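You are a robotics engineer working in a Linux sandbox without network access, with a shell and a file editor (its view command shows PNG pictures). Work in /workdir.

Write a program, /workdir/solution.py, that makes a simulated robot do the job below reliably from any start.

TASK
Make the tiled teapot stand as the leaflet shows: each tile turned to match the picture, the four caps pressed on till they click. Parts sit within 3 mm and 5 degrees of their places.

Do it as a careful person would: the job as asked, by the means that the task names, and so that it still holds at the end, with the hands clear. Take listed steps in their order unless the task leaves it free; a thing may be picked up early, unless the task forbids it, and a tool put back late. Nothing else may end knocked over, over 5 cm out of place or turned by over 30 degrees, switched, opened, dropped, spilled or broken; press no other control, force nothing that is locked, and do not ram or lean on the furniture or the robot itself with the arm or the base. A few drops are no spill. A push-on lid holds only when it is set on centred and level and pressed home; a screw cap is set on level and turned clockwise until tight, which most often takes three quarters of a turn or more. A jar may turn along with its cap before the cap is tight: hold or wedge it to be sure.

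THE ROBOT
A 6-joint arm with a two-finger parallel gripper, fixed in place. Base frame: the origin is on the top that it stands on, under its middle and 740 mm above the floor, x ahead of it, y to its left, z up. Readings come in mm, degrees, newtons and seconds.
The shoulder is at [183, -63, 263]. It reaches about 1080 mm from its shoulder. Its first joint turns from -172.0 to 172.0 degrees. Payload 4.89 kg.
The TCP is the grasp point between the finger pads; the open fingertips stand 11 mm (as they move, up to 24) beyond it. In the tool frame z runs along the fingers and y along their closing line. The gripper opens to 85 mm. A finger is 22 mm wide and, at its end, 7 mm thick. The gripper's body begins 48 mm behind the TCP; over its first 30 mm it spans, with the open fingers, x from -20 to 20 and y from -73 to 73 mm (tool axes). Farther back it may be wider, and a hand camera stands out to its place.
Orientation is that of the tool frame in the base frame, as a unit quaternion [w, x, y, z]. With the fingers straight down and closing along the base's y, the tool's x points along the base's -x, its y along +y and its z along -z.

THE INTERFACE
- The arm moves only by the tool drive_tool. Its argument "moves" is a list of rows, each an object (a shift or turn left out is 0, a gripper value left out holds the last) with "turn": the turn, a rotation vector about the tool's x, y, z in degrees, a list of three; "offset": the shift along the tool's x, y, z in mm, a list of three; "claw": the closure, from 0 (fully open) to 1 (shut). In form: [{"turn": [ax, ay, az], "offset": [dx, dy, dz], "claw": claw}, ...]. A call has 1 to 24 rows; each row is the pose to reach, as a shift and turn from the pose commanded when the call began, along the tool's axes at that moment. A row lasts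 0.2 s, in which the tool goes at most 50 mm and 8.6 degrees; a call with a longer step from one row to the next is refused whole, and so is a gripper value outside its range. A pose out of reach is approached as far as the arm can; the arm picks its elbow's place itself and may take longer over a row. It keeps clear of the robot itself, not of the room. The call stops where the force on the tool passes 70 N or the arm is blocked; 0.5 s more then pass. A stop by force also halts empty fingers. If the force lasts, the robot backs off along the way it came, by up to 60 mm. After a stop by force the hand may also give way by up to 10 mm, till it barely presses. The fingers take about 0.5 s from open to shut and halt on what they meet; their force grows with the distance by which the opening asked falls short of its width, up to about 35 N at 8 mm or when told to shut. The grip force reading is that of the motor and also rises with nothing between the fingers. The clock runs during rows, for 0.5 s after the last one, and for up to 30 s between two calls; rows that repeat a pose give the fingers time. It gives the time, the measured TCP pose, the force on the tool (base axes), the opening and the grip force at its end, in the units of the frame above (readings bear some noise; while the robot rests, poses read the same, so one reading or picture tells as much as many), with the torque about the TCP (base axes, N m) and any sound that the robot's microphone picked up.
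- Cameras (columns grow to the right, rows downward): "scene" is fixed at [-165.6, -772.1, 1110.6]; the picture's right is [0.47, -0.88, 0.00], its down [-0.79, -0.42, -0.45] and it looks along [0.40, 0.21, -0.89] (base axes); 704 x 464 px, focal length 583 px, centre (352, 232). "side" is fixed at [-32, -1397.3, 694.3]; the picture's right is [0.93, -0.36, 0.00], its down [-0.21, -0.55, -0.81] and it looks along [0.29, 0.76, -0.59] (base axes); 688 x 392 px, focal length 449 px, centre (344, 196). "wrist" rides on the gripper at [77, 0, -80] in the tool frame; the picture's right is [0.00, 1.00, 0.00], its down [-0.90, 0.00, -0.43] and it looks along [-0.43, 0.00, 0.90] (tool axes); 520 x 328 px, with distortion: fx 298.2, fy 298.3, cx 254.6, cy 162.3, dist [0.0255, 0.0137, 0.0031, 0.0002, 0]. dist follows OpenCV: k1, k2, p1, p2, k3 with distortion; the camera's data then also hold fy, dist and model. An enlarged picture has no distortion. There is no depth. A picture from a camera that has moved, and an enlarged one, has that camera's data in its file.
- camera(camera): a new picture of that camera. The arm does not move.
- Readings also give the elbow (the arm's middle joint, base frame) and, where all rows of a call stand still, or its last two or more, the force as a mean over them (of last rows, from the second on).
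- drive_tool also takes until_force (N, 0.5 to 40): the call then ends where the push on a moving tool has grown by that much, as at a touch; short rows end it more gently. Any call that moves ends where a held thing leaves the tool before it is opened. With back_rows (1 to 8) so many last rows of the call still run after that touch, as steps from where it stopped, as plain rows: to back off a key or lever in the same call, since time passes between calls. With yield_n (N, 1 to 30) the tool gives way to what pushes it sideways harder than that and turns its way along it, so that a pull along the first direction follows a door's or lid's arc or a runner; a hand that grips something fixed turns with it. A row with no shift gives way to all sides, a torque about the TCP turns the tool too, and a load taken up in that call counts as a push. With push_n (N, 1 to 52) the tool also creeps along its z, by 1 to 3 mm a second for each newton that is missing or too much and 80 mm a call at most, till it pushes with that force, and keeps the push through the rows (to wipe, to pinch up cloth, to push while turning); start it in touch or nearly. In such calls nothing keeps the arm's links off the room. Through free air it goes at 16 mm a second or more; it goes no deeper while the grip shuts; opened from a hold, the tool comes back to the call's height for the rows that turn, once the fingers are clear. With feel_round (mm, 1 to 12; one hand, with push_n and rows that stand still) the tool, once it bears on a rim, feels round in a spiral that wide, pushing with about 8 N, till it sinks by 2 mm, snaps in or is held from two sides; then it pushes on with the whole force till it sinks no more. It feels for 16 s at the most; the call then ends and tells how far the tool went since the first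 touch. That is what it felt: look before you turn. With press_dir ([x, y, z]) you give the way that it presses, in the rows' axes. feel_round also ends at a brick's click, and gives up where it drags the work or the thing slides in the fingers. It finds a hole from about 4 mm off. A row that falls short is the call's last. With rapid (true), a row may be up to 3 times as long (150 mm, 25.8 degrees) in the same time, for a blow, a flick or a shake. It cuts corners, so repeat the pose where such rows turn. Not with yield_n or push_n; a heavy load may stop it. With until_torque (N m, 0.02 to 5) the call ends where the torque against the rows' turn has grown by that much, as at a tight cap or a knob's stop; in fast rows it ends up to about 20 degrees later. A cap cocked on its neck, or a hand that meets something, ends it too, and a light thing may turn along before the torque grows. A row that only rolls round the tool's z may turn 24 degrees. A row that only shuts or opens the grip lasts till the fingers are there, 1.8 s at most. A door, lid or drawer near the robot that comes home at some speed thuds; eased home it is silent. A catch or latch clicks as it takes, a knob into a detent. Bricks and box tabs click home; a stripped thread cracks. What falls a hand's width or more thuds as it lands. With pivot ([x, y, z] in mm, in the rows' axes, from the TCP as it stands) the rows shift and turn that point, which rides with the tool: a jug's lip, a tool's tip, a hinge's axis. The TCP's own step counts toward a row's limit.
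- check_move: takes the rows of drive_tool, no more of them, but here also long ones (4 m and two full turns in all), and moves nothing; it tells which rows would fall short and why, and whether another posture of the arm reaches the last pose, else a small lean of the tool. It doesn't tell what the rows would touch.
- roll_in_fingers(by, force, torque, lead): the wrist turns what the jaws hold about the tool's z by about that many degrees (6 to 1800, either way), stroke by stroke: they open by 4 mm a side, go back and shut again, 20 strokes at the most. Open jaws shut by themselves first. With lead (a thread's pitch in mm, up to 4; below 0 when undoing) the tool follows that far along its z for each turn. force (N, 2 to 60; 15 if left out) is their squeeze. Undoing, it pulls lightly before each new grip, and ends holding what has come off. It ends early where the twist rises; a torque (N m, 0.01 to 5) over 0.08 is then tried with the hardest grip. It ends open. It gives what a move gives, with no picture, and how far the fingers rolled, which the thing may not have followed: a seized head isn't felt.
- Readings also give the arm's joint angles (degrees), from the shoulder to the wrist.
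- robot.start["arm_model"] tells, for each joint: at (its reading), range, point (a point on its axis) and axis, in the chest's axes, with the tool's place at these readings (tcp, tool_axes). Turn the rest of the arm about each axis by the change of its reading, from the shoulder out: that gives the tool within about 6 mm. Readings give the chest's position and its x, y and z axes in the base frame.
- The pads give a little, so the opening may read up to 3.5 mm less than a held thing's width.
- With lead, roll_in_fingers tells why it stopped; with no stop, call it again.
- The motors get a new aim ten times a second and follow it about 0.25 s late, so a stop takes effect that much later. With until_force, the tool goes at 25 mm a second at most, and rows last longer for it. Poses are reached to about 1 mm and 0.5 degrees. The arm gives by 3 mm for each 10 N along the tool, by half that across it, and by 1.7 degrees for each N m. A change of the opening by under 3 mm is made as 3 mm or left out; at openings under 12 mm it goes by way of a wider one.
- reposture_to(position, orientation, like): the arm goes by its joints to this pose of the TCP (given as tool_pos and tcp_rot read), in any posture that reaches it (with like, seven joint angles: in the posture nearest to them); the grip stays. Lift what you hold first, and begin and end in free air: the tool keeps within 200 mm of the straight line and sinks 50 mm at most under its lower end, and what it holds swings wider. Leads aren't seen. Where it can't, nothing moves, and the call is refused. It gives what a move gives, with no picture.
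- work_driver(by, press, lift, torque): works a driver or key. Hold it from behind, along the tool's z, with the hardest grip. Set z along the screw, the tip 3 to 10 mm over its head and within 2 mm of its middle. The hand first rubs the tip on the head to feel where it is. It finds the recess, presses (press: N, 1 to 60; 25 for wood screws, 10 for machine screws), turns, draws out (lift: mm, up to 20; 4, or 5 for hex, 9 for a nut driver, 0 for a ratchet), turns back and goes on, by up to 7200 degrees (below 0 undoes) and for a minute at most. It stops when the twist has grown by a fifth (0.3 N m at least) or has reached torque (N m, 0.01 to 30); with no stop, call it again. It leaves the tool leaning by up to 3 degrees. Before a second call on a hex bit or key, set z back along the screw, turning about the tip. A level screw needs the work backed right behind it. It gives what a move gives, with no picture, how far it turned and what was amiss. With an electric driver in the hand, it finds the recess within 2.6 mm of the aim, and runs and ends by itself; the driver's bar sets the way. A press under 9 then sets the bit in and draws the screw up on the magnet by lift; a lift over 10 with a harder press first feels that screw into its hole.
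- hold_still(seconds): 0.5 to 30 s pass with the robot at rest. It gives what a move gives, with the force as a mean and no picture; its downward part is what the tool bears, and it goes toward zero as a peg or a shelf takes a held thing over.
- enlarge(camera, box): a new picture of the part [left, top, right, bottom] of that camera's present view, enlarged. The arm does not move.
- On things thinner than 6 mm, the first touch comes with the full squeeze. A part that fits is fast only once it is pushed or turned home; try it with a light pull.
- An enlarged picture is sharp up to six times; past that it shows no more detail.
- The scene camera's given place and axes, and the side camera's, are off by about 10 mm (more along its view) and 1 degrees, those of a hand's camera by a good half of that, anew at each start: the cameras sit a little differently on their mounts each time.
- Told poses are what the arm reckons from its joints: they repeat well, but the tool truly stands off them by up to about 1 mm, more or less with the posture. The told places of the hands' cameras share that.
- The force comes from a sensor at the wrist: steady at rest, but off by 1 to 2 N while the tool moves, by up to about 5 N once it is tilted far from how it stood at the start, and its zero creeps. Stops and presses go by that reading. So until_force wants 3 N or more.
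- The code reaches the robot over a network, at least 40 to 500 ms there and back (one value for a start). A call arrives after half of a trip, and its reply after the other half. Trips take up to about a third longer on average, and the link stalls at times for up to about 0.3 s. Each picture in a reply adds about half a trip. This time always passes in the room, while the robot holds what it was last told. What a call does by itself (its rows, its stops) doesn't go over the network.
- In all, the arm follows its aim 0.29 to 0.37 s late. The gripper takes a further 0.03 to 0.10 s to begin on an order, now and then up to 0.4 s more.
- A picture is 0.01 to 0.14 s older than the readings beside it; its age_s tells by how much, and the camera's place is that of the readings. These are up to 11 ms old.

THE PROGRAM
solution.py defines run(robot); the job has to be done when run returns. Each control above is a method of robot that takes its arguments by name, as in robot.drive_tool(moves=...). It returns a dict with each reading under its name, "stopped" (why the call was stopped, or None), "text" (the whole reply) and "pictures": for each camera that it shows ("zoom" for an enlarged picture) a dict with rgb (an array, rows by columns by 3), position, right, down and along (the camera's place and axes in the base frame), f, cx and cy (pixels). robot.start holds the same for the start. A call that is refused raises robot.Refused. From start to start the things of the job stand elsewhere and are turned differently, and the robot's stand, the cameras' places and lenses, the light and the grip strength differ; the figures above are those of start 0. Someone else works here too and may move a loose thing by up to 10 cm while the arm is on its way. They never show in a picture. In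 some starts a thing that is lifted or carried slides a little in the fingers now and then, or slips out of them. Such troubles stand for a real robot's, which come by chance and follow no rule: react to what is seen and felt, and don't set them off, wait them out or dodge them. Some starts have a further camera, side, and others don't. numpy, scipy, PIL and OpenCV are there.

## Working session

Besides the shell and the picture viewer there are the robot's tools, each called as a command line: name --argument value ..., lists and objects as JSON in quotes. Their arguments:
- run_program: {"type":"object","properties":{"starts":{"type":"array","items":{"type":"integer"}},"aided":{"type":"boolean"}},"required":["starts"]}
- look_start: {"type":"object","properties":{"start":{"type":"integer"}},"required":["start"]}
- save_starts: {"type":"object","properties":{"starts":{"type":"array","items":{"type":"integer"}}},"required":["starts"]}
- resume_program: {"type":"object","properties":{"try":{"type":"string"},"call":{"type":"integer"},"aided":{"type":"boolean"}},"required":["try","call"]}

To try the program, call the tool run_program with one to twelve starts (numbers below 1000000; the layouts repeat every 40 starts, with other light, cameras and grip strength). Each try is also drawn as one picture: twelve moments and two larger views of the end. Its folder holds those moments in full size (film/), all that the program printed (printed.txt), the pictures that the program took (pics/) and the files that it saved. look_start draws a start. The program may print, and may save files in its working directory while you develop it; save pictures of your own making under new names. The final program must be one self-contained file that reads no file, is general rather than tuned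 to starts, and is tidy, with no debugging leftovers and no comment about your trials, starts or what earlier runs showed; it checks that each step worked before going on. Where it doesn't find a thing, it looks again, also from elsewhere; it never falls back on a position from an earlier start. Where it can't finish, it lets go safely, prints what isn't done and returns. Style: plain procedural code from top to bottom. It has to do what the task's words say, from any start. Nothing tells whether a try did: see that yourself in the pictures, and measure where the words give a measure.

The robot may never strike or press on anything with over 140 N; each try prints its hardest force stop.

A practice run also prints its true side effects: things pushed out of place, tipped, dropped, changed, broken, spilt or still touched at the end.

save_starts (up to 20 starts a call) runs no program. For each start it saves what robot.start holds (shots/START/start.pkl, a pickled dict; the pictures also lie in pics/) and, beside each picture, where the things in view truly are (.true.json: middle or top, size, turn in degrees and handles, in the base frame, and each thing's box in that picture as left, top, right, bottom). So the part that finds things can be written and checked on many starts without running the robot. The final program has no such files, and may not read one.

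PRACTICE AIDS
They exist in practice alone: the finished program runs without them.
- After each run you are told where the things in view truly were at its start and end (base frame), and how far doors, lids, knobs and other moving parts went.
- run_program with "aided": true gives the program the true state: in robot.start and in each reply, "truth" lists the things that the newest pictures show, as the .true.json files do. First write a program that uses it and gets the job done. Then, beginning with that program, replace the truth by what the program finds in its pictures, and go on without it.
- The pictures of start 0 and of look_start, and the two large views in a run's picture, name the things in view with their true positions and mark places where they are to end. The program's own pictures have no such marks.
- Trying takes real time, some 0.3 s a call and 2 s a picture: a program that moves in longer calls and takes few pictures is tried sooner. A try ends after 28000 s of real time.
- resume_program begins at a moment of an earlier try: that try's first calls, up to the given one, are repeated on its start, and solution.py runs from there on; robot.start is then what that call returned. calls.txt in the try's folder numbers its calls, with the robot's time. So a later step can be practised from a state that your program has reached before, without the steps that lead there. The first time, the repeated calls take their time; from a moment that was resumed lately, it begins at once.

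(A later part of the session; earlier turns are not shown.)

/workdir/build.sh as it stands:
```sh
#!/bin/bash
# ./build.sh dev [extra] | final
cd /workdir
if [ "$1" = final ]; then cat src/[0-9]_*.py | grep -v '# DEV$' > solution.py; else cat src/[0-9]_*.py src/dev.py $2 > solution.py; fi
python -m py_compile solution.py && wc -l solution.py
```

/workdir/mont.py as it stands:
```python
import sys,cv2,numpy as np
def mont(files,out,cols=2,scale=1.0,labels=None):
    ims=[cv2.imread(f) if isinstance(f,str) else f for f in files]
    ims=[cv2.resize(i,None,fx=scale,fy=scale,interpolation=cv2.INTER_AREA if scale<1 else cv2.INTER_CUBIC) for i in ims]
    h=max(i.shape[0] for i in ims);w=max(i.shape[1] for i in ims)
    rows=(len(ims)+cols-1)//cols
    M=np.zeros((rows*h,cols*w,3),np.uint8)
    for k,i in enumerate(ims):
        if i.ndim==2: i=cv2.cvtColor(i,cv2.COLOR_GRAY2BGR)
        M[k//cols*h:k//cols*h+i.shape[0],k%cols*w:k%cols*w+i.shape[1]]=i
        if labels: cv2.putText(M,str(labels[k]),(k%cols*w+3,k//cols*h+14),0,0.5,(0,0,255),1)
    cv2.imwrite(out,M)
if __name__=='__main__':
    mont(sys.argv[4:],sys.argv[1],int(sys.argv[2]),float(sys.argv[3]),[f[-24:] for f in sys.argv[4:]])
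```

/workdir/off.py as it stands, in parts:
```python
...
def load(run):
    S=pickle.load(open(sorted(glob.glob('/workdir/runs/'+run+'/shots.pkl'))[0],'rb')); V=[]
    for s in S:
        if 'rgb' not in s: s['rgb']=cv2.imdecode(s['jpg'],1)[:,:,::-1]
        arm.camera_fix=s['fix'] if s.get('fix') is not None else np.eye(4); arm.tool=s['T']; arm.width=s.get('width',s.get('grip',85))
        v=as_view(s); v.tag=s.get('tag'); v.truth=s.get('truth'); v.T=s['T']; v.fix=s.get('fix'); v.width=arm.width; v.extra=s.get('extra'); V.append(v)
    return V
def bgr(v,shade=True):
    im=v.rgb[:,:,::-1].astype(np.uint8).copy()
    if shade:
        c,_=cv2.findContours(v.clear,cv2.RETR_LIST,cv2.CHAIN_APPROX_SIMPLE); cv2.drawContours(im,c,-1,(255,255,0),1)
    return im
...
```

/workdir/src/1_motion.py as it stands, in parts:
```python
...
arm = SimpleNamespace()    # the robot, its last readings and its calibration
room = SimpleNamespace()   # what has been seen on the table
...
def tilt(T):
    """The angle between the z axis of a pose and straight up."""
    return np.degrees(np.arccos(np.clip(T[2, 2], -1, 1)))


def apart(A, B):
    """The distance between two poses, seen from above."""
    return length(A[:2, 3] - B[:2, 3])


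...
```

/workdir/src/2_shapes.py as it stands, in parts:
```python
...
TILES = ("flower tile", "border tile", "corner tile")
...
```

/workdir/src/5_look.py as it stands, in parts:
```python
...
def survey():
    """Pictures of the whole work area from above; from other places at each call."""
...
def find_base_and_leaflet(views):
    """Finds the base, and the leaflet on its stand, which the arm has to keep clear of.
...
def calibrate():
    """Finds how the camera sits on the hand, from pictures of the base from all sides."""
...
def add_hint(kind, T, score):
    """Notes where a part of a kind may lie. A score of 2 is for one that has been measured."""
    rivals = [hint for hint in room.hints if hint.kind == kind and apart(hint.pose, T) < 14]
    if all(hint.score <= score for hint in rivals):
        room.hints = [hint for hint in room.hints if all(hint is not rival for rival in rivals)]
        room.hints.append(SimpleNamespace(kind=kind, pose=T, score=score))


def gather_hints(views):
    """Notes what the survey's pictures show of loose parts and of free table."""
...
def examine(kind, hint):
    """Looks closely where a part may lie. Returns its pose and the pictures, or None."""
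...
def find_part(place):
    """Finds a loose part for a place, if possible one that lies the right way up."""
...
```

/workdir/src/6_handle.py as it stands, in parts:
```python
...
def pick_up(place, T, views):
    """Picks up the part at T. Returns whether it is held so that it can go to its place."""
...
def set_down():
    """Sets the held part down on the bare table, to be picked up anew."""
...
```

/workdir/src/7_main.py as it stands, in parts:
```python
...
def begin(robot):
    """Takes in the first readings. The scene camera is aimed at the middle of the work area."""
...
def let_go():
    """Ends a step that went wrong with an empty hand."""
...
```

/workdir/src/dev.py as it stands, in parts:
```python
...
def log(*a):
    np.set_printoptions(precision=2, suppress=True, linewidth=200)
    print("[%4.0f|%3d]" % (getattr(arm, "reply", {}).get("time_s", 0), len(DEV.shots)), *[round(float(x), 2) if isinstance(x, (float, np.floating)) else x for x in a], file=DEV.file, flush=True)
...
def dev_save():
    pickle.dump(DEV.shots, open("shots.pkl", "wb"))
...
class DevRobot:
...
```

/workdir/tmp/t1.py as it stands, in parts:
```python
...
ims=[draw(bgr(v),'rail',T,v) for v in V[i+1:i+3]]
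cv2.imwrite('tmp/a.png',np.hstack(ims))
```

```bash
cd /workdir && for s in 0 8 11 15; do echo == $s; ./lg 017_start$s 0 400 150 | sed -n '/hints/,$p'; done; tail -5 runs/017_start0/log.txt | cut -c1-200; cat runs/017_start0/printed.txt
```

```text
== 0
[ 124| 24] hints [(array([ 96., -863.]), 0.99), (array([ 124., -815.]), 0.99), (array([ 156., -855.]), 0.99), (array([ 326., -1039.]), 0.88), (array([
[ 130| 25] examine cap [ 201.73 -356.16 9. ] 1.0 [(0.99, 3), (0.8, 102), (0.79, 25)]
[ 133| 27] bore 0.02 0.02
[ 133| 27] bore 0.01 0.29
[ 133| 27] -> [ 203.99 -361.71 17.65] yaw 96.62 tilt 68.87 q 0.37 | truth off [-39. 358.3 2.6] yaw -6.0 tilt 0
[ 140| 28] examine cap [ 201.73 -356.16 9. ] 1.0 [(0.99, 12), (0.76, 186), (0.74, 161), (0.73, 24), (0.69, 128)]
[ 144| 30] bore 0.04 0.14
[ 144| 30] bore 0.03 0.06
[ 144| 30] -> [ 204.82 -361.46 21.02] yaw 2.3 tilt 80.14 q 0.41 | truth off [-38.2 358.5 6. ] yaw -6.0 tilt 0
[ 150| 31] examine cap [ 201.73 -356.16 9. ] 1.0 [(0.98, 126), (0.98, 11), (0.79, 102), (0.77, 34)]
[ 154| 33] bore 0.06 0.13
[ 154| 33] bore 0.16 0.18
[ 154| 33] -> [ 206.2 -361.22 23.13] yaw 43.96 tilt 59.3 q 0.41 | truth off [-36.8 358.8 8.1] yaw -6.0 tilt 0
[ 158| 34] examine cap [ 347.61 -237.8 9. ] 1.0 [(0.98, 6), (0.84, 78), (0.84, 108), (0.82, 122), (0.81, 84)]
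[ 162| 36] bore 0.03 0.06
[ 162| 36] bore 0.02 0.04
[ 162| 36] -> [ 346.89 -244.65 16.32] yaw 137.22 tilt 26.59 q 0.42 | truth off [103.9 475.3 1.3] yaw -6.0 tilt 0
[ 173| 37] examine cap [ 347.61 -237.8 9. ] 1.0 [(0.99, 124), (0.99, 7), (0.99, 202), (0.84, 88), (0.8, 172)]
[ 177| 39] bore 0.03 0.12
[ 177| 39] bore 0.04 0.09
[ 177| 39] -> [ 342.89 -246.43 20.14] yaw -141.61 tilt 78.13 q 0.38 | truth off [ 99.9 473.6 5.1] yaw -6.0 tilt 0
[ 183| 40] examine cap [ 347.61 -237.8 9. ] 1.0 [(0.99, 14), (0.99, 127), (0.98, 98), (0.86, 85), (0.83, 84)]
[ 187| 42] bore 0.02 0.05
[ 187| 42] bore 0.02 0.06
[ 187| 42] -> [ 341.62 -247.63 13.23] yaw 43.39 tilt 32.04 q 0.32 | truth off [ 98.6 472.4 -1.8] yaw -6.0 tilt 0
[ 190| 43] examine cap [ 231.73 -234.16 9. ] 1.0 [(0.99, 16), (0.98, 144), (0.85, 88), (0.85, 66), (0.82, 60)]
[ 195| 45] bore 0.03 0.06
[ 195| 45] bore 0.03 0.07
[ 195| 45] -> [ 232.79 -245.91 15.47] yaw 44.5 tilt 29.72 q 0.4 | truth off [-10.2 474.1 0.5] yaw -6.0 tilt 0
[ 199| 46] examine cap [ 231.73 -234.16 9. ] 1.0 [(0.97, 125), (0.94, 61), (0.89, 85), (0.88, 142), (0.87, 79)]
[ 203| 48] bore 0.07 0.38
[ 203| 48] bore 0.01 0.17
[ 203| 48] -> [ 349.39 -247.25 14.48] yaw -5.54 tilt 114.61 q 0.35 | truth off [106.4 472.8 -0.5] yaw -6.0 tilt 0
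[ 214| 49] examine cap [ 231.73 -234.16 9. ] 1.0 [(0.98, 6), (0.88, 71), (0.81, 82), (0.8, 97), (0.79, 31)]
[ 229| 51] bore 0.01 0.02
[ 229| 51] bore 0.03 0.05
[ 229| 51] -> [ 235.22 -244.13 20.67] yaw -88.62 tilt 27.6 q 0.46 | truth off [ -7.8 475.9 5.7] yaw -6.0 tilt 0
[ 233| 52] examine cap [ 436.38 -255.19 9. ] 0.99 [(0.98, 97), (0.97, 8), (0.87, 153), (0.81, 200), (0.8, 120)]
[ 236| 54] bore 0.13 0.26
[ 236| 54] bore 0.03 0.07
[ 236| 54] -> [ 440.46 -252.5 15.81] yaw 143.37 tilt 86.55 q 0.31 | truth off [197.5 467.5 0.8] yaw -6.0 tilt 0
[ 248| 55] examine cap [ 436.38 -255.19 9. ] 0.99 [(0.99, 6), (0.95, 104), (0.82, 91), (0.8, 110), (0.79, 130)]
[ 252| 57] bore 0.08 0.19
[ 252| 57] bore 0.01 0.02
[ 252| 57] -> [ 436.6 -258.76 20.44] yaw -35.85 tilt 88.13 q 0.46 | truth off [193.6 461.2 5.4] yaw -6.0 tilt 0
[ 258| 58] examine cap [ 436.38 -255.19 9. ] 0.99 [(0.98, 13), (0.98, 98), (0.78, 108), (0.74, 32)]
[ 262| 60] bore 0.03 0.22
[ 262| 60] bore 0.04 0.43
[ 262| 60] -> [ 438.15 -258.16 29.11] yaw -139.87 tilt 98.47 q 0.41 | truth off [195.1 461.8 14.1] yaw -6.0 tilt 0
== 8
[ 112| 26] hints [(array([ 234., -167.]), 0.68), (array([ 180., -167.]), 0.68), (array([ 342., -173.]), 0.6), (array([ 300., -964.]), 0.66), (array([ 
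[ 116| 27] examine cap [ 398.99 -742.55 9. ] 1.0 [(0.99, 3), (0.81, 102), (0.8, 25), (0.45, 117)]
[ 118| 29] bore 0.04 0.08
[ 118| 29] bore 0.18 0.58
[ 118| 29] -> [ 399. -739.25 12.65] yaw -140.78 tilt 59.53 q 0.37 | truth off [ -41. -391.3 2.7] yaw 171.0 tilt 39
[ 123| 30] examine cap [ 398.99 -742.55 9. ] 1.0 [(0.99, 10), (0.79, 23), (0.46, 129), (0.64, 107)]
[ 126| 32] bore 0.04 0.14
[ 126| 32] bore 0.03 0.06
[ 126| 32] -> [ 396. -737.75 20.61] yaw 0.95 tilt 93.63 q 0.43 | truth off [ -44. -389.8 10.6] yaw 171.0 tilt 39
[ 136| 33] examine cap [ 398.99 -742.55 9. ] 1.0 [(1.0, 160), (0.98, 13), (0.98, 123), (0.79, 160), (0.79, 100)]
[ 138| 35] bore 0.04 0.09
[ 138| 35] bore 0.05 0.23
[ 138| 35] -> [ 396.34 -737.32 24.77] yaw 93.47 tilt 92.29 q 0.4 | truth off [ -43.7 -389.3 14.8] yaw 171.0 tilt 39
[ 142| 36] examine cap [ 368.87 -859.58 9. ] 1.0 [(0.98, 72), (0.94, 11), (0.88, 118), (0.85, 96), (0.85, 93)]
[ 144| 38] bore 0.04 0.08
[ 144| 38] bore 0.05 0.09
[ 144| 38] -> [ 364.93 -855.67 19.02] yaw -0.91 tilt 25.22 q 0.44 | truth off [ -75.1 -507.7 9. ] yaw 171.0 tilt 39
[ 150| 39] examine cap [ 368.87 -859.58 9. ] 1.0 [(0.99, 68), (0.99, 3), (0.83, 120), (0.8, 138), (0.79, 90)]
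[ 152| 41] bore 0.03 0.05
[ 152| 41] bore 0.03 0.06
[ 152| 41] -> [ 365.02 -855.69 21.23] yaw 1.77 tilt 75.54 q 0.37 | truth off [ -75. -507.7 11.2] yaw 171.0 tilt 39
[ 158| 42] examine cap [ 368.87 -859.58 9. ] 1.0 [(1.0, 138), (0.99, 8), (0.96, 61), (0.85, 68), (0.84, 97)]
[ 160| 44] bore 0.28 0.25
[ 160| 44] bore 0.04 0.2
[ 160| 44] -> [ 367.1 -854.13 21.76] yaw 44.36 tilt 61.75 q 0.43 | truth off [ -72.9 -506.1 11.8] yaw 171.0 tilt 39
[ 163| 45] examine cap [ 306.87 -859.58 9. ] 1.0 [(0.99, 9), (0.99, 130), (0.86, 110), (0.84, 181), (0.83, 86)]
[ 166| 47] bore 0.06 0.1
[ 166| 47] bore 0.05 0.14
[ 166| 47] -> [ 306.14 -854.19 18.87] yaw -87.59 tilt 52.46 q 0.36 | truth off [-133.9 -506.2 8.9] yaw 171.0 tilt 39
[ 178| 48] examine cap [ 306.87 -859.58 9. ] 1.0 [(1.0, 139), (0.98, 63), (0.97, 13), (0.93, 84), (0.85, 156)]
[ 180| 50] bore 0.05 0.12
[ 180| 50] bore 0.04 0.08
[ 180| 50] -> [ 306.03 -855.39 21.6 ] yaw -46.11 tilt 26.74 q 0.36 | truth off [-134. -507.4 11.6] yaw 171.0 tilt 39
[ 187| 51] examine cap [ 306.87 -859.58 9. ] 1.0 [(0.99, 4), (0.99, 60), (0.87, 117), (0.86, 107), (0.85, 94)]
[ 189| 53] bore 0.06 0.12
[ 189| 53] bore 0.04 0.06
[ 189| 53] -> [ 305.1 -855.97 20.02] yaw 47.0 tilt 31.0 q 0.42 | truth off [-134.9 -508. 10. ] yaw 171.0 tilt 39
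[ 192| 54] examine cap [ 182.99 -832.55 9. ] 0.99 [(0.99, 131), (0.99, 2), (0.86, 118), (0.85, 80), (0.85, 66)]
[ 194| 56] bore 0.05 0.09
[ 194| 56] bore 0.03 0.07
[ 194| 56] -> [ 184.93 -825.4 17.45] yaw -1.01 tilt 76.12 q 0.39 | truth off [-255.1 -477.4 7.4] yaw 171.0 tilt 39
[ 200| 57] examine cap [ 182.99 -832.55 9. ] 0.99 [(0.99, 13), (0.84, 64), (0.84, 95), (0.84, 74), (0.83, 70)]
[ 202| 59] bore 0.16 0.45
[ 202| 59] bore 0.08 0.15
[ 202| 59] -> [ 184.35 -823.41 19.99] yaw -179.76 tilt 88.76 q 0.38 | truth off [-255.6 -475.4 10. ] yaw 171.0 tilt 39
[ 213| 60] examine cap [ 182.99 -832.55 9. ] 0.99 [(0.97, 16), (0.85, 69), (0.84, 72), (0.82, 110), (0.8, 68)]
[ 215| 62] bore 0.07 0.11
[ 215| 62] bore 0.25 0.4
[ 215| 62] -> [ 186.85 -824.91 20.69] yaw 134.56 tilt 108.03 q 0.32 | truth off [-253.1 -476.9 10.7] yaw 171.0 tilt 39
== 11
[ 119| 25] hints [(array([119., 200.]), 1.0), (array([ 55., 240.]), 0.86), (array([ 57., 268.]), 0.83), (array([171., 432.]), 0.82), (array([ 93., 322
[ 124| 26] examine cap [118.51 199.76 9. ] 1.0 [(0.96, 82), (0.94, 151), (0.89, 88), (0.83, 155), (0.82, 132)]
[ 131| 28] bore 0.12 0.24
[ 131| 28] bore 0.18 0.4
[ 131| 28] -> [ 68.9 268.83 20.29] yaw 46.01 tilt 86.58 q 0.37 | truth off [-297.1 512.8 14.3] yaw 70.0 tilt 0
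[ 135| 29] examine cap [118.51 199.76 9. ] 1.0 [(0.84, 96), (0.83, 93), (0.82, 74)]
[ 138| 31] bore 0.09 0.19
[ 138| 31] bore 0.13 0.26
[ 138| 31] -> [ 41.87 244.45 19.18] yaw 40.45 tilt 91.53 q 0.41 | truth off [-324.1 488.5 13.2] yaw 70.0 tilt 0
[ 146| 32] examine cap [118.51 199.76 9. ] 1.0 [(1.0, 7), (0.81, 66), (0.79, 33), (0.78, 72), (0.72, 89)]
[ 157| 34] bore 0.04 0.05
[ 157| 34] bore 0.05 0.12
[ 157| 34] -> [125.91 208.77 27.91] yaw 133.74 tilt 82.21 q 0.4 | truth off [-240.1 452.8 21.9] yaw 70.0 tilt 0
[ 172| 35] examine cap [226.09 96.94 9. ] 1.0 [(1.0, 4), (0.8, 26), (0.42, 73)]
[ 186| 37] bore 0.13 0.26
[ 186| 37] bore 0.08 0.16
[ 186| 37] -> [231.69 92.82 20.55] yaw -135.46 tilt 50.32 q 0.42 | truth off [-134.3 336.8 14.6] yaw 70.0 tilt 0
[ 196| 38] examine cap [226.09 96.94 9. ] 1.0 [(0.99, 12), (0.79, 20), (0.76, 129), (0.45, 90), (0.61, 191)]
[ 199| 40] bore 0.03 0.1
[ 199| 40] bore 0.04 0.08
[ 199| 40] -> [232.85 95.12 22.09] yaw -89.73 tilt 64.67 q 0.4 | truth off [-133.1 339.1 16.1] yaw 70.0 tilt 0
[ 203| 41] examine cap [226.09 96.94 9. ] 1.0 [(0.99, 11), (0.45, 90), (0.75, 22)]
[ 207| 43] bore 0.07 0.17
[ 207| 43] bore 0.03 0.07
[ 207| 43] -> [232.44 94.27 21.37] yaw 44.8 tilt 88.72 q 0.4 | truth off [-133.6 338.3 15.4] yaw 70.0 tilt 0
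[ 211| 44] examine cap [264.21 368.43 9. ] 1.0 [(0.98, 12), (0.87, 116), (0.84, 112), (0.8, 118), (0.79, 107)]
[ 214| 46] bore 0.06 0.15
[ 214| 46] bore 0.05 0.06
[ 214| 46] -> [270.74 367.19 20.44] yaw -141.76 tilt 76.51 q 0.36 | truth off [-95.3 611.2 14.4] yaw 70.0 tilt 0
[ 220| 47] examine cap [264.21 368.43 9. ] 1.0 [(0.98, 4), (0.85, 133), (0.83, 123), (0.8, 31), (0.79, 120)]
[ 223| 49] bore 0.02 0.06
[ 223| 49] bore 0.03 0.35
[ 223| 49] -> [266.86 369.92 12.39] yaw 125.08 tilt 104.33 q 0.39 | truth off [-99.1 613.9 6.4] yaw 70.0 tilt 0
[ 234| 50] examine cap [264.21 368.43 9. ] 1.0 [(1.0, 8), (0.88, 117), (0.8, 108), (0.68, 113), (0.62, 113)]
[ 237| 52] bore 0.06 0.18
[ 237| 52] bore 0.04 0.08
[ 237| 52] -> [270.75 365.75 23.73] yaw -5.24 tilt 83.15 q 0.38 | truth off [-95.2 609.8 17.7] yaw 70.0 tilt 0
[ 240| 53] examine cap [320.09 288.94 9. ] 1.0 [(0.99, 14), (0.98, 98), (0.81, 78), (0.8, 116), (0.8, 35)]
[ 243| 55] bore 0.2 0.49
[ 243| 55] bore 0.02 0.07
[ 243| 55] -> [324.41 280.64 20.74] yaw 39.24 tilt 89.26 q 0.39 | truth off [-41.6 524.6 14.7] yaw 70.0 tilt 0
[ 249| 56] examine cap [320.09 288.94 9. ] 1.0 [(0.98, 93), (0.79, 114), (0.75, 75), (0.72, 16), (0.71, 89)]
[ 252| 58] bore 0.1 0.17
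[ 252| 58] bore 0.14 0.3
[ 252| 58] -> [267.49 366.99 28.77] yaw 126.92 tilt 76.25 q 0.4 | truth off [-98.5 611. 22.8] yaw 70.0 tilt 0
[ 258| 59] examine cap [320.09 288.94 9. ] 1.0 [(0.98, 2), (0.94, 105), (0.79, 85), (0.78, 25), (0.71, 75)]
[ 261| 61] bore 0.05 0.12
[ 261| 61] bore 0.04 0.16
[ 261| 61] -> [324.23 278.84 26.04] yaw 48.91 tilt 112.11 q 0.39 | truth off [-41.8 522.8 20. ] yaw 70.0 tilt 0
== 15
[ 92| 26] hints [(array([ 752., -515.]), 0.65), (array([316., 149.]), 0.85), (array([290., 119.]), 0.66), (array([180., -33.]), 0.87), (array([432., 6
[ 96| 27] examine cap [257.47 -70.06 9. ] 1.0 [(0.99, 16), (0.94, 62), (0.87, 87), (0.8, 43), (0.79, 63)]
[ 99| 29] bore 0.03 0.05
[ 99| 29] bore 0.04 0.08
[ 99| 29] -> [265.17 -80.73 13.3 ] yaw 45.78 tilt 31.12 q 0.34 | truth off [-310.8 367.3 -1.7] yaw -7.0 tilt 0
[ 103| 30] examine cap [257.47 -70.06 9. ] 1.0 [(0.98, 13), (0.98, 73), (0.87, 66), (0.86, 90), (0.85, 86)]
[ 106| 32] bore 0.06 0.14
[ 106| 32] bore 0.05 0.2
[ 106| 32] -> [266.34 -74.89 21.41] yaw 137.28 tilt 69.82 q 0.38 | truth off [-309.7 373.1 6.4] yaw -7.0 tilt 0
[ 117| 33] examine cap [257.47 -70.06 9. ] 1.0 [(0.99, 4), (0.97, 68), (0.87, 75), (0.81, 30), (0.8, 90)]
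[ 119| 35] bore 0.12 0.16
[ 119| 35] bore 0.07 0.24
[ 119| 35] -> [266.78 -75.26 22.04] yaw 135.11 tilt 53.01 q 0.37 | truth off [-309.2 372.7 7. ] yaw -7.0 tilt 0
[ 132| 36] examine cap [449.41 64.28 9. ] 1.0 [(0.98, 182), (0.98, 4), (0.81, 158), (0.79, 28), (0.7, 92)]
[ 136| 38] bore 0.04 0.09
[ 136| 38] bore 0.02 0.03
[ 136| 38] -> [450.19 57.07 13.46] yaw 45.3 tilt 19.21 q 0.44 | truth off [-125.8 505.1 -1.5] yaw -7.0 tilt 0
[ 144| 39] examine cap [449.41 64.28 9. ] 1.0 [(0.99, 16), (0.84, 161), (0.8, 35), (0.69, 146), (0.66, 90)]
[ 146| 41] bore 0.2 0.44
[ 146| 41] bore 0.02 0.06
[ 146| 41] -> [452.71 53.57 20.4 ] yaw 43.47 tilt 84.33 q 0.36 | truth off [-123.3 501.6 5.4] yaw -7.0 tilt 0
[ 151| 42] examine cap [449.41 64.28 9. ] 1.0 [(0.92, 18), (0.65, 24), (0.65, 78), (0.63, 44)]
[ 153| 44] bore 0.02 0.05
[ 153| 44] bore 0.02 0.06
[ 153| 44] -> [454.04 51.84 16.6 ] yaw 92.7 tilt 30.43 q 0.42 | truth off [-122. 499.8 1.6] yaw -7.0 tilt 0
[ 156| 45] examine cap [ 321.47 -248.06 9. ] 1.0 [(0.99, 6), (0.82, 184), (0.51, 114), (0.78, 160), (0.71, 160)]
[ 158| 47] bore 0.02 0.06
[ 158| 47] bore 0.01 0.02
[ 158| 47] -> [ 325.74 -248.05 12.75] yaw -90.1 tilt 43.66 q 0.35 | truth off [-250.3 200. -2.3] yaw -7.0 tilt 0
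[ 162| 48] examine cap [ 321.47 -248.06 9. ] 1.0 [(1.0, 6), (0.83, 33), (0.81, 168), (0.49, 116)]
[ 164| 50] bore 0.01 0.02
[ 164| 50] bore 0.09 0.09
[ 164| 50] -> [ 326. -248.45 12.73] yaw 53.39 tilt 65.16 q 0.46 | truth off [-250. 199.5 -2.3] yaw -7.0 tilt 0
[ 174| 51] examine cap [ 321.47 -248.06 9. ] 1.0 [(0.99, 2), (0.73, 30)]
[ 176| 53] bore 0.04 0.1
[ 176| 53] bore 0.1 0.46
[ 176| 53] -> [ 324.39 -248.13 11.39] yaw 135.84 tilt 46.7 q 0.37 | truth off [-251.6 199.9 -3.6] yaw -7.0 tilt 0
[ 179| 54] examine cap [301.47 -26.06 9. ] 0.99 [(0.99, 71), (0.99, 11), (0.8, 94), (0.8, 180), (0.8, 34)]
[ 181| 56] bore 0.02 0.11
[ 181| 56] bore 0.02 0.03
[ 181| 56] -> [308.04 -33.39 17.85] yaw 132.23 tilt 92.84 q 0.44 | truth off [-268. 414.6 2.8] yaw -7.0 tilt 0
[ 185| 57] examine cap [301.47 -26.06 9. ] 0.99 [(0.99, 19), (0.96, 178), (0.84, 102), (0.83, 104), (0.79, 155)]
[ 187| 59] bore 0.02 0.04
[ 187| 59] bore 0.07 0.15
[ 187| 59] -> [309.5 -34.39 22.67] yaw -136.9 tilt 105.5 q 0.37 | truth off [-266.5 413.6 7.7] yaw -7.0 tilt 0
[ 193| 60] examine cap [301.47 -26.06 9. ] 0.99 [(0.83, 100), (0.69, 88), (0.64, 163), (0.62, 40)]
[ 194| 62] bore 0.14 0.24
[ 194| 62] bore 0.09 0.23
[ 194| 62] -> [206.69 -13.83 20.65] yaw 134.36 tilt 65.83 q 0.39 | truth off [-369.3 434.2 5.6] yaw -7.0 tilt 0
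[ 258| 58] examine cap [ 436.38 -255.19    9.  ] 0.99 [(0.98, 13), (0.98, 98), (0.78, 108), (0.74, 32)]
[ 262| 60]    lies [(96, 0.37, 0), (29, 0.37, 0), (88, 0.36, 0), (92, 0.35, 0), (46, 0.33, 0), (43, 0.33, 0), (45, 0.32, 0)]
[ 262| 60]    bore 0.03 0.22
[ 262| 60]    bore 0.04 0.43
[ 262| 60]    -> [ 438.15 -258.16   29.11] yaw -139.87 tilt 98.47 q 0.41 | truth off [195.1 461.8  14.1] yaw -6.0 tilt 0
```

```bash
cd /workdir && cat > src/x_exp.py <<'E'
def run(robot):
    robot = DevRobot(robot); begin(robot)
    try:
        for _ in range(2):
            try:
                views = survey(); find_base_and_leaflet(views); calibrate(); gather_hints(views); break
            except Trouble as t: log("TROUBLE", t)
        tiles = [h for h in room.hints if h.kind in TILES and h.score > 0.7]
        room.hints = [h for h in room.hints if h.kind == "cap" and all(apart(h.pose, t.pose) > 42 for t in tiles)]
        room.places = [p for p in room.places if p.kind == "cap"]
        log("hints", len(room.hints))
        odd = []
        for hint in sorted(room.hints, key=lambda h: -h.score)[:4]:
            f = examine("cap", hint)
            if f and tilt(f[0]) > 12: odd.append(f[0])
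        for T in odd:
            room.hints = []; add_hint("cap", T, 2)
            try:
                for k in range(5):
                    T, views = find_part(room.places[0])
                    if tilt(T) < 5: log("UPRIGHT after", k); break
                    pick_up(room.places[0], T, views); set_down()
            except Trouble as t:
                log("TROUBLE", t); let_go()
    finally:
        dev_save()
E
./build.sh dev src/x_exp.py
```

```text
1620 solution.py
```

run_program --starts '[0,8,11,15]' --aided true

```text
start 0: the program ran to its end; ended at 221 s after 125 calls; force stops 0; side effects: none; picture: runs/018_start0/film.png
truly, at the start (base frame, mm): slate base middle [341.0, -581.0, 18.0], turned -98.0 degrees; flower tile middle [321.0, -348.0, 16.0], turned -174.0 degrees; border tile middle [220.0, -174.0, 16.0], turned -2.0 degrees; corner tile middle [459.0, -262.0, 14.0], turned 127.0 degrees; border tile middle [287.0, -189.0, 16.0], turned -1.0 degrees; corner tile middle [220.0, -260.0, 16.0], turned 2.0 degrees; border tile middle [443.0, -361.0, 16.0], turned -10.0 degrees; corner tile middle [326.0, -256.0, 16.0], turned -15.0 degrees; border tile middle [397.0, -124.0, 14.0], turned 64.0 degrees; corner tile middle [220.0, -346.0, 16.0], turned -178.0 degrees; frame rail middle [268.0, -841.0, 16.0], turned -93.0 degrees; frame rail middle [313.0, -949.0, 16.0], turned -81.0 degrees; frame rail middle [376.0, -846.0, 16.0], turned -93.0 degrees; frame rail middle [428.0, -849.0, 16.0], turned -93.0 degrees; corner cap middle [243.0, -720.0, 15.0], turned -6.0 degrees; corner cap middle [94.0, -863.0, 6.0], turned -66.0 degrees
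truly, at the end (base frame, mm): slate base middle [341.0, -581.0, 18.0], turned -98.0 degrees; flower tile middle [321.0, -348.0, 16.0], turned -174.0 degrees; border tile middle [220.0, -174.0, 16.0], turned -2.0 degrees; corner tile middle [459.0, -262.0, 14.0], turned 127.0 degrees; border tile middle [287.0, -189.0, 16.0], turned -1.0 degrees; corner tile middle [220.0, -260.0, 16.0], turned 2.0 degrees; border tile middle [443.0, -361.0, 16.0], turned -10.0 degrees; corner tile middle [326.0, -256.0, 16.0], turned -15.0 degrees; border tile middle [397.0, -124.0, 14.0], turned 64.0 degrees; corner tile middle [220.0, -346.0, 16.0], turned -178.0 degrees; frame rail middle [268.0, -841.0, 16.0], turned -93.0 degrees; frame rail middle [313.0, -949.0, 16.0], turned -81.0 degrees; frame rail middle [376.0, -846.0, 16.0], turned -93.0 degrees; frame rail middle [428.0, -849.0, 16.0], turned -93.0 degrees; corner cap middle [243.0, -720.0, 15.0], turned -6.0 degrees; corner cap middle [94.0, -863.0, 6.0], turned -66.0 degrees

start 8: the program ran to its end; ended at 254 s after 190 calls; force stops 0; side effects: none; picture: runs/018_start8/film.png
truly, at the start (base frame, mm): slate base middle [276.0, -556.0, 18.0], turned 89.0 degrees; flower tile middle [308.0, -706.0, 15.0], turned -54.0 degrees; border tile middle [380.0, -926.0, 16.0], turned 178.0 degrees; corner tile middle [200.0, -840.0, 16.0], turned 88.0 degrees; border tile middle [309.0, -968.0, 16.0], turned -30.0 degrees; corner tile middle [380.0, -840.0, 16.0], turned -178.0 degrees; border tile middle [180.0, -767.0, 16.0], turned 155.0 degrees; corner tile middle [290.0, -840.0, 16.0], turned -92.0 degrees; border tile middle [162.0, -919.0, 16.0], turned -89.0 degrees; corner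 tile middle [380.0, -754.0, 16.0], turned 2.0 degrees; frame rail middle [340.0, -260.0, 16.0], turned 90.0 degrees; frame rail middle [288.0, -260.0, 16.0], turned 90.0 degrees; frame rail middle [231.0, -260.0, 16.0], turned 90.0 degrees; frame rail middle [179.0, -260.0, 16.0], turned 90.0 degrees; corner cap middle [440.0, -348.0, 10.0], turned 171.0 degrees; corner cap middle [537.0, -281.0, 6.0], turned -102.0 degrees
truly, at the end (base frame, mm): slate base middle [276.0, -556.0, 18.0], turned 89.0 degrees; flower tile middle [308.0, -706.0, 15.0], turned -54.0 degrees; border tile middle [380.0, -926.0, 16.0], turned 178.0 degrees; corner tile middle [200.0, -840.0, 16.0], turned 88.0 degrees; border tile middle [309.0, -968.0, 16.0], turned -30.0 degrees; corner tile middle [380.0, -840.0, 16.0], turned -178.0 degrees; border tile middle [180.0, -767.0, 16.0], turned 155.0 degrees; corner tile middle [290.0, -840.0, 16.0], turned -92.0 degrees; border tile middle [162.0, -919.0, 16.0], turned -89.0 degrees; corner tile middle [380.0, -754.0, 16.0], turned 2.0 degrees; frame rail middle [339.0, -260.0, 16.0], turned 90.0 degrees; frame rail middle [287.0, -260.0, 16.0], turned 90.0 degrees; frame rail middle [230.0, -259.0, 16.0], turned 90.0 degrees; frame rail middle [178.0, -259.0, 16.0], turned 90.0 degrees; corner cap middle [438.0, -348.0, 10.0], turned 172.0 degrees; corner cap middle [537.0, -281.0, 6.0], turned -102.0 degrees

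start 11: the program ran to its end; ended at 211 s after 146 calls; force stops 0; side effects: none; picture: runs/018_start11/film.png
truly, at the start (base frame, mm): slate base middle [406.0, 56.0, 18.0], turned -46.0 degrees; flower tile middle [316.0, 185.0, 15.0], turned -90.0 degrees; border tile middle [66.0, 245.0, 16.0], turned 43.0 degrees; corner tile middle [289.0, 360.0, 13.0], turned 123.0 degrees; border tile middle [98.0, 347.0, 14.0], turned 157.0 degrees; corner tile middle [127.0, 184.0, 16.0], turned 47.0 degrees; border tile middle [374.0, 240.0, 14.0], turned -151.0 degrees; corner tile middle [302.0, 277.0, 16.0], turned -38.0 degrees; border tile middle [174.0, 428.0, 13.0], turned 19.0 degrees; corner tile middle [233.0, 116.0, 16.0], turned -136.0 degrees; frame rail middle [566.0, -198.0, 16.0], turned -45.0 degrees; frame rail middle [603.0, -161.0, 16.0], turned -45.0 degrees; frame rail middle [643.0, -121.0, 16.0], turned -45.0 degrees; frame rail middle [680.0, -84.0, 16.0], turned -45.0 degrees; corner cap middle [366.0, -244.0, 6.0], turned 70.0 degrees; corner cap middle [408.0, -347.0, 6.0], turned 164.0 degrees
truly, at the end (base frame, mm): slate base middle [406.0, 56.0, 18.0], turned -46.0 degrees; flower tile middle [316.0, 185.0, 15.0], turned -90.0 degrees; border tile middle [66.0, 245.0, 16.0], turned 43.0 degrees; corner tile middle [289.0, 360.0, 13.0], turned 123.0 degrees; border tile middle [98.0, 347.0, 14.0], turned 157.0 degrees; corner tile middle [127.0, 184.0, 16.0], turned 47.0 degrees; border tile middle [374.0, 240.0, 14.0], turned -151.0 degrees; corner tile middle [302.0, 277.0, 16.0], turned -38.0 degrees; border tile middle [174.0, 428.0, 13.0], turned 19.0 degrees; corner tile middle [233.0, 116.0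, 16.0], turned -136.0 degrees; frame rail middle [566.0, -198.0, 16.0], turned -45.0 degrees; frame rail middle [603.0, -161.0, 16.0], turned -45.0 degrees; frame rail middle [643.0, -121.0, 16.0], turned -45.0 degrees; frame rail middle [680.0, -84.0, 16.0], turned -45.0 degrees; corner cap middle [366.0, -244.0, 6.0], turned 70.0 degrees; corner cap middle [408.0, -347.0, 6.0], turned 164.0 degrees

start 15: the program ran to its end; ended at 149 s after 119 calls; force stops 0; side effects: none; picture: runs/018_start15/film.png
truly, at the start (base frame, mm): slate base middle [531.0, -271.0, 18.0], turned -57.0 degrees; flower tile middle [379.0, 103.0, 16.0], turned 45.0 degrees; border tile middle [208.0, -38.0, 16.0], turned 43.0 degrees; corner tile middle [431.0, 55.0, 16.0], turned -50.0 degrees; border tile middle [427.0, -140.0, 13.0], turned -67.0 degrees; corner tile middle [269.0, -99.0, 16.0], turned 47.0 degrees; border tile middle [503.0, -61.0, 14.0], turned -162.0 degrees; corner tile middle [332.0, -35.0, 16.0], turned 133.0 degrees; border tile middle [304.0, 135.0, 13.0], turned -141.0 degrees; corner tile middle [328.0, -227.0, 15.0], turned -142.0 degrees; frame rail middle [813.0, -564.0, 16.0], turned 138.0 degrees; frame rail middle [744.0, -444.0, 16.0], turned -45.0 degrees; frame rail middle [784.0, -403.0, 16.0], turned -45.0 degrees; frame rail middle [821.0, -367.0, 16.0], turned -45.0 degrees; corner cap middle [576.0, -448.0, 15.0], turned -7.0 degrees; corner cap middle [672.0, -603.0, 6.0], turned 35.0 degrees
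truly, at the end (base frame, mm): slate base middle [531.0, -271.0, 18.0], turned -57.0 degrees; flower tile middle [379.0, 103.0, 16.0], turned 45.0 degrees; border tile middle [208.0, -38.0, 16.0], turned 43.0 degrees; corner tile middle [431.0, 55.0, 16.0], turned -50.0 degrees; border tile middle [427.0, -140.0, 13.0], turned -67.0 degrees; corner tile middle [269.0, -99.0, 16.0], turned 47.0 degrees; border tile middle [503.0, -61.0, 14.0], turned -162.0 degrees; corner tile middle [332.0, -35.0, 16.0], turned 133.0 degrees; border tile middle [304.0, 135.0, 13.0], turned -141.0 degrees; corner tile middle [328.0, -227.0, 15.0], turned -142.0 degrees; frame rail middle [813.0, -564.0, 16.0], turned 138.0 degrees; frame rail middle [744.0, -444.0, 16.0], turned -45.0 degrees; frame rail middle [784.0, -403.0, 16.0], turned -45.0 degrees; frame rail middle [821.0, -367.0, 16.0], turned -45.0 degrees; corner cap middle [576.0, -448.0, 15.0], turned -7.0 degrees; corner cap middle [672.0, -603.0, 6.0], turned 35.0 degrees
```

```bash
cd /workdir && for s in 0 8 11 15; do echo == $s; ./lg 018_start$s 0 400 130 | sed -n '/hints/,$p' | sed 's/| truth.*//' | grep -v 'examine'; done
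```

```text
== 0
[ 124| 24] hints 17
[ 155| 27] bore 0.75 0.77
[ 155| 27] bore 0.55 0.64
[ 155| 27] -> [ 94.84 -863.04 6. ] yaw 0.0 tilt 0.0 q 0.82 
[ 162| 30] bore 1.23 0.09
[ 162| 30] bore 1.01 0.06
[ 162| 30] -> [ 156.7 -854.32 6. ] yaw 0.0 tilt 180.0 q 0.84 
[ 170| 33] bore 0.73 0.77
[ 170| 33] bore 0.63 0.63
[ 170| 33] -> [ 124.55 -814.11 6. ] yaw 0.0 tilt 0.0 q 0.84 
[ 180| 36] bore 0.07 0.12
[ 180| 36] bore 0.06 0.09
[ 180| 36] -> [ 327.2 -1032.92 17.36] yaw -85.49 tilt 78.26 q 0.34 
[ 206| 40] bore 0.09 0.14
[ 206| 40] bore 0.05 0.09
[ 206| 40] -> [ 326.02 -1033.25 15.05] yaw -89.91 tilt 77.88 q 0.34 
[ 214| 43] bore 1.38 0.15
[ 214| 43] bore 0.92 0.08
[ 214| 43] -> [ 156.74 -854.28 6. ] yaw 0.0 tilt 180.0 q 0.83 
[ 214| 43] plan cost 5.41 yaw 15.0 lean 50.0 stance [ 0. -33. 0.] False room 338.25
[ 220| 44] pregrasp [0. 0. 0. 0. 0. 0.] 0.0
[ 220| 44] TROUBLE the cap is no longer where it was seen
== 8
[ 112| 26] hints 14
[ 144| 29] bore 1.42 0.12
[ 144| 29] bore 0.94 0.08
[ 144| 29] -> [ 454.41 -171.31 6. ] yaw 0.0 tilt 180.0 q 0.82 
[ 150| 32] bore 0.8 0.82
[ 150| 32] bore 0.41 0.51
[ 150| 32] -> [ 536.49 -280.28 6. ] yaw 0.0 tilt 0.0 q 0.84 
[ 155| 35] bore 0.25 0.28
[ 155| 35] bore 0.21 0.29
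[ 155| 35] -> [ 439.16 -347.58 9.94] yaw -41.16 tilt 33.95 q 0.93 
[ 162| 38] bore 0.89 0.8
[ 162| 38] bore 0.55 0.57
[ 162| 38] -> [ 390.79 -134.72 15. ] yaw 0.0 tilt 0.0 q 0.78 
[ 167| 41] bore 1.37 0.12
[ 167| 41] bore 0.89 0.07
[ 167| 41] -> [ 454.35 -171.23 6. ] yaw 0.0 tilt 180.0 q 0.83 
[ 167| 41] plan cost 2.91 yaw 90.0 lean 50.0 stance [ 0. -33. 0.] False room 227.49
[ 174| 42] pregrasp [-0.18 0.26 -0.73 -0.12 -0.06 -0.08] 0.93
[ 178| 42] gripped 15.7 of 15.9 force [-1.2 0.8 2.9] [ 0.18 -0.37 -0.17 -0.15 0.01 -0.07]
[ 181| 43] held [ 0.12 -0.48 0.14] [0.26 0.14 0.28] at [-5.97 0.14 23.13] q 0.87 w 15.7 
[ 187| 45] free spot [ 541.26 -524.9 0. ] 0.16 0.13 0.16
[ 193| 45] set down -0.15 [ 540.57 -525.8 9.94] 96.44
[ 201| 48] bore 1.43 0.13
[ 201| 48] bore 1.08 0.22
[ 201| 48] -> [ 539.52 -524.11 8.32] yaw 89.86 tilt 90.29 q 1.0 
[ 206| 51] bore 1.4 0.13
[ 206| 51] bore 1.16 0.19
[ 206| 51] -> [ 539.52 -524.36 7.66] yaw 89.92 tilt 90.71 q 0.99 
[ 206| 51] plan cost 8.46 yaw 89.83 lean 50.0 stance [ 0. -33. 0.] False room 359.32
[ 210| 52] pregrasp [-0.47 -0.11 -0.13 -0. -0.19 0.1 ] 0.88
[ 215| 52] gripped 16.0 of 15.9 force [-1.8 2.2 2.6] [-0.49 -0.77 -0.18 0.13 0.01 -0.11]
[ 218| 53] held [-0.12 -0.6 0.11] [ 0.15 0.16 -0.27] at [-3.08 0.16 22.75] q 0.9 w 16.0 
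[ 224| 55] free spot [ 541.26 -524.9 0. ] 0.16 0.13 0.16
[ 230| 55] set down -0.25 [ 540.18 -525.18 8.6 ] 6.89
[ 238| 58] bore 0.63 0.55
[ 238| 58] bore 0.33 0.64
[ 238| 58] -> [ 539.96 -523.88 6. ] yaw 0.0 tilt 0.0 q 0.82 
[ 238| 58] UPRIGHT after 2
[ 244| 61] bore 0.31 0.41
[ 244| 61] bore 0.24 0.25
[ 244| 61] -> [ 439.23 -347.33 9.66] yaw 0.14 tilt 37.52 q 0.89 
[ 244| 61] plan cost 21.43 yaw 82.4 lean 37.52 stance [0. 0. 0.] True room 302.55
[ 247| 62] pregrasp [ 0.5 0.08 0.33 0.07 0.17 -0.02] 0.87
[ 252| 62] gripped 1.6 of 15.9 force [2.7 1.1 6.4] [ 0.24 -0.17 -0.74 -0.18 0.05 0.02]
[ 254| 62] TROUBLE the fingers missed the cap
== 11
[ 119| 25] hints 16
[ 149| 28] bore 2.0 0.08
[ 149| 28] bore 2.5 0.0
[ 149| 28] -> [ 626.95 -357.15 6. ] yaw 0.0 tilt 180.0 q 0.61 
[ 156| 31] bore 1.25 0.41
[ 156| 31] bore 1.54 0.26
[ 156| 31] -> [ 407.82 -347.16 6. ] yaw 0.0 tilt 180.0 q 0.87 
[ 163| 34] bore 0.99 0.4
[ 163| 34] bore 1.51 0.24
[ 163| 34] -> [ 553.3 -301.94 15. ] yaw 0.0 tilt 180.0 q 0.89 
[ 170| 37] bore 1.46 0.34
[ 170| 37] bore 1.58 0.26
[ 170| 37] -> [ 365.56 -244.41 6. ] yaw 0.0 tilt 180.0 q 0.87 
[ 177| 40] bore 1.99 0.08
[ 177| 40] bore 2.58 0.0
[ 177| 40] -> [ 626.66 -356.97 6. ] yaw 0.0 tilt 180.0 q 0.59 
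[ 190| 43] bore 0.79 0.55
[ 190| 43] bore 0.39 0.36
[ 190| 43] -> [ 553.37 -301.67 15. ] yaw 0.0 tilt 0.0 q 0.92 
[ 190| 43] UPRIGHT after 0
[ 197| 46] bore 1.18 0.48
[ 197| 46] bore 0.41 0.39
[ 197| 46] -> [ 408.13 -347.13 6. ] yaw 0.0 tilt 0.0 q 0.83 
[ 197| 46] UPRIGHT after 0
[ 203| 49] bore 1.39 0.36
[ 203| 49] bore 0.39 0.38
[ 203| 49] -> [ 553.51 -301.5 15. ] yaw 0.0 tilt 0.0 q 0.87 
[ 203| 49] UPRIGHT after 0
[ 210| 52] bore 1.21 0.51
[ 210| 52] bore 0.17 0.27
[ 210| 52] -> [ 365.58 -243.99 6. ] yaw 0.0 tilt 0.0 q 0.83 
[ 210| 52] UPRIGHT after 0
== 15
[ 92| 26] hints 18
[ 122| 29] bore 0.32 0.4
[ 122| 29] bore 0.86 0.49
[ 122| 29] -> [ 571.74 -570.71 6. ] yaw 0.0 tilt 0.0 q 0.85 
[ 127| 32] bore 0.35 0.42
[ 127| 32] bore 0.84 0.51
[ 127| 32] -> [ 597.63 -604.22 6. ] yaw 0.0 tilt 0.0 q 0.84 
[ 132| 35] bore 1.03 0.05
[ 132| 35] bore 1.33 0.08
[ 132| 35] -> [ 672.06 -601.85 6. ] yaw 0.0 tilt 180.0 q 0.82 
[ 138| 38] bore 0.29 0.31
[ 138| 38] bore 0.92 0.44
[ 138| 38] -> [ 575.74 -447.12 15. ] yaw 0.0 tilt 0.0 q 0.89 
[ 143| 41] bore 0.98 0.05
[ 143| 41] bore 1.39 0.08
[ 143| 41] -> [ 671.76 -602.17 6. ] yaw 0.0 tilt 180.0 q 0.86 
[ 143| 41] plan cost 2.39 yaw 45.0 lean 50.0 stance [ 0. -33. 0.] False room 379.31
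[ 149| 42] pregrasp [0. 0. 0. 0. 0. 0.] 0.0
[ 149| 42] TROUBLE the cap is no longer where it was seen
```

```bash
cd /workdir && cat > tmp/t2.py <<'E'
from off import *
ims=[]
for run,idx in (('018_start0',[25,26,28,29,43]),('018_start8',[27,28,33,34,41,46,47,59,60,61]),('018_start11',[26,27,29,30,32,33,41,42]),('018_start15',[27,28,33,34,41])):
    V=load(run)
    for i in idx:
        v=V[i]; arm.camera_fix=v.fix; im=bgr(v)
        h,w=im.shape[:2]; im=cv2.resize(im[:,(w-h)//2:(w+h)//2],(220,220),interpolation=cv2.INTER_AREA)
        cv2.putText(im,run[-2:]+':'+str(i),(3,14),0,.5,(0,0,255),1); ims.append(im)
cv2.imwrite('tmp/a.png',np.vstack([np.hstack(ims[k:k+7]) for k in range(0,28,7)]))
E
python - < tmp/t2.py
```

```text
(no output)
```

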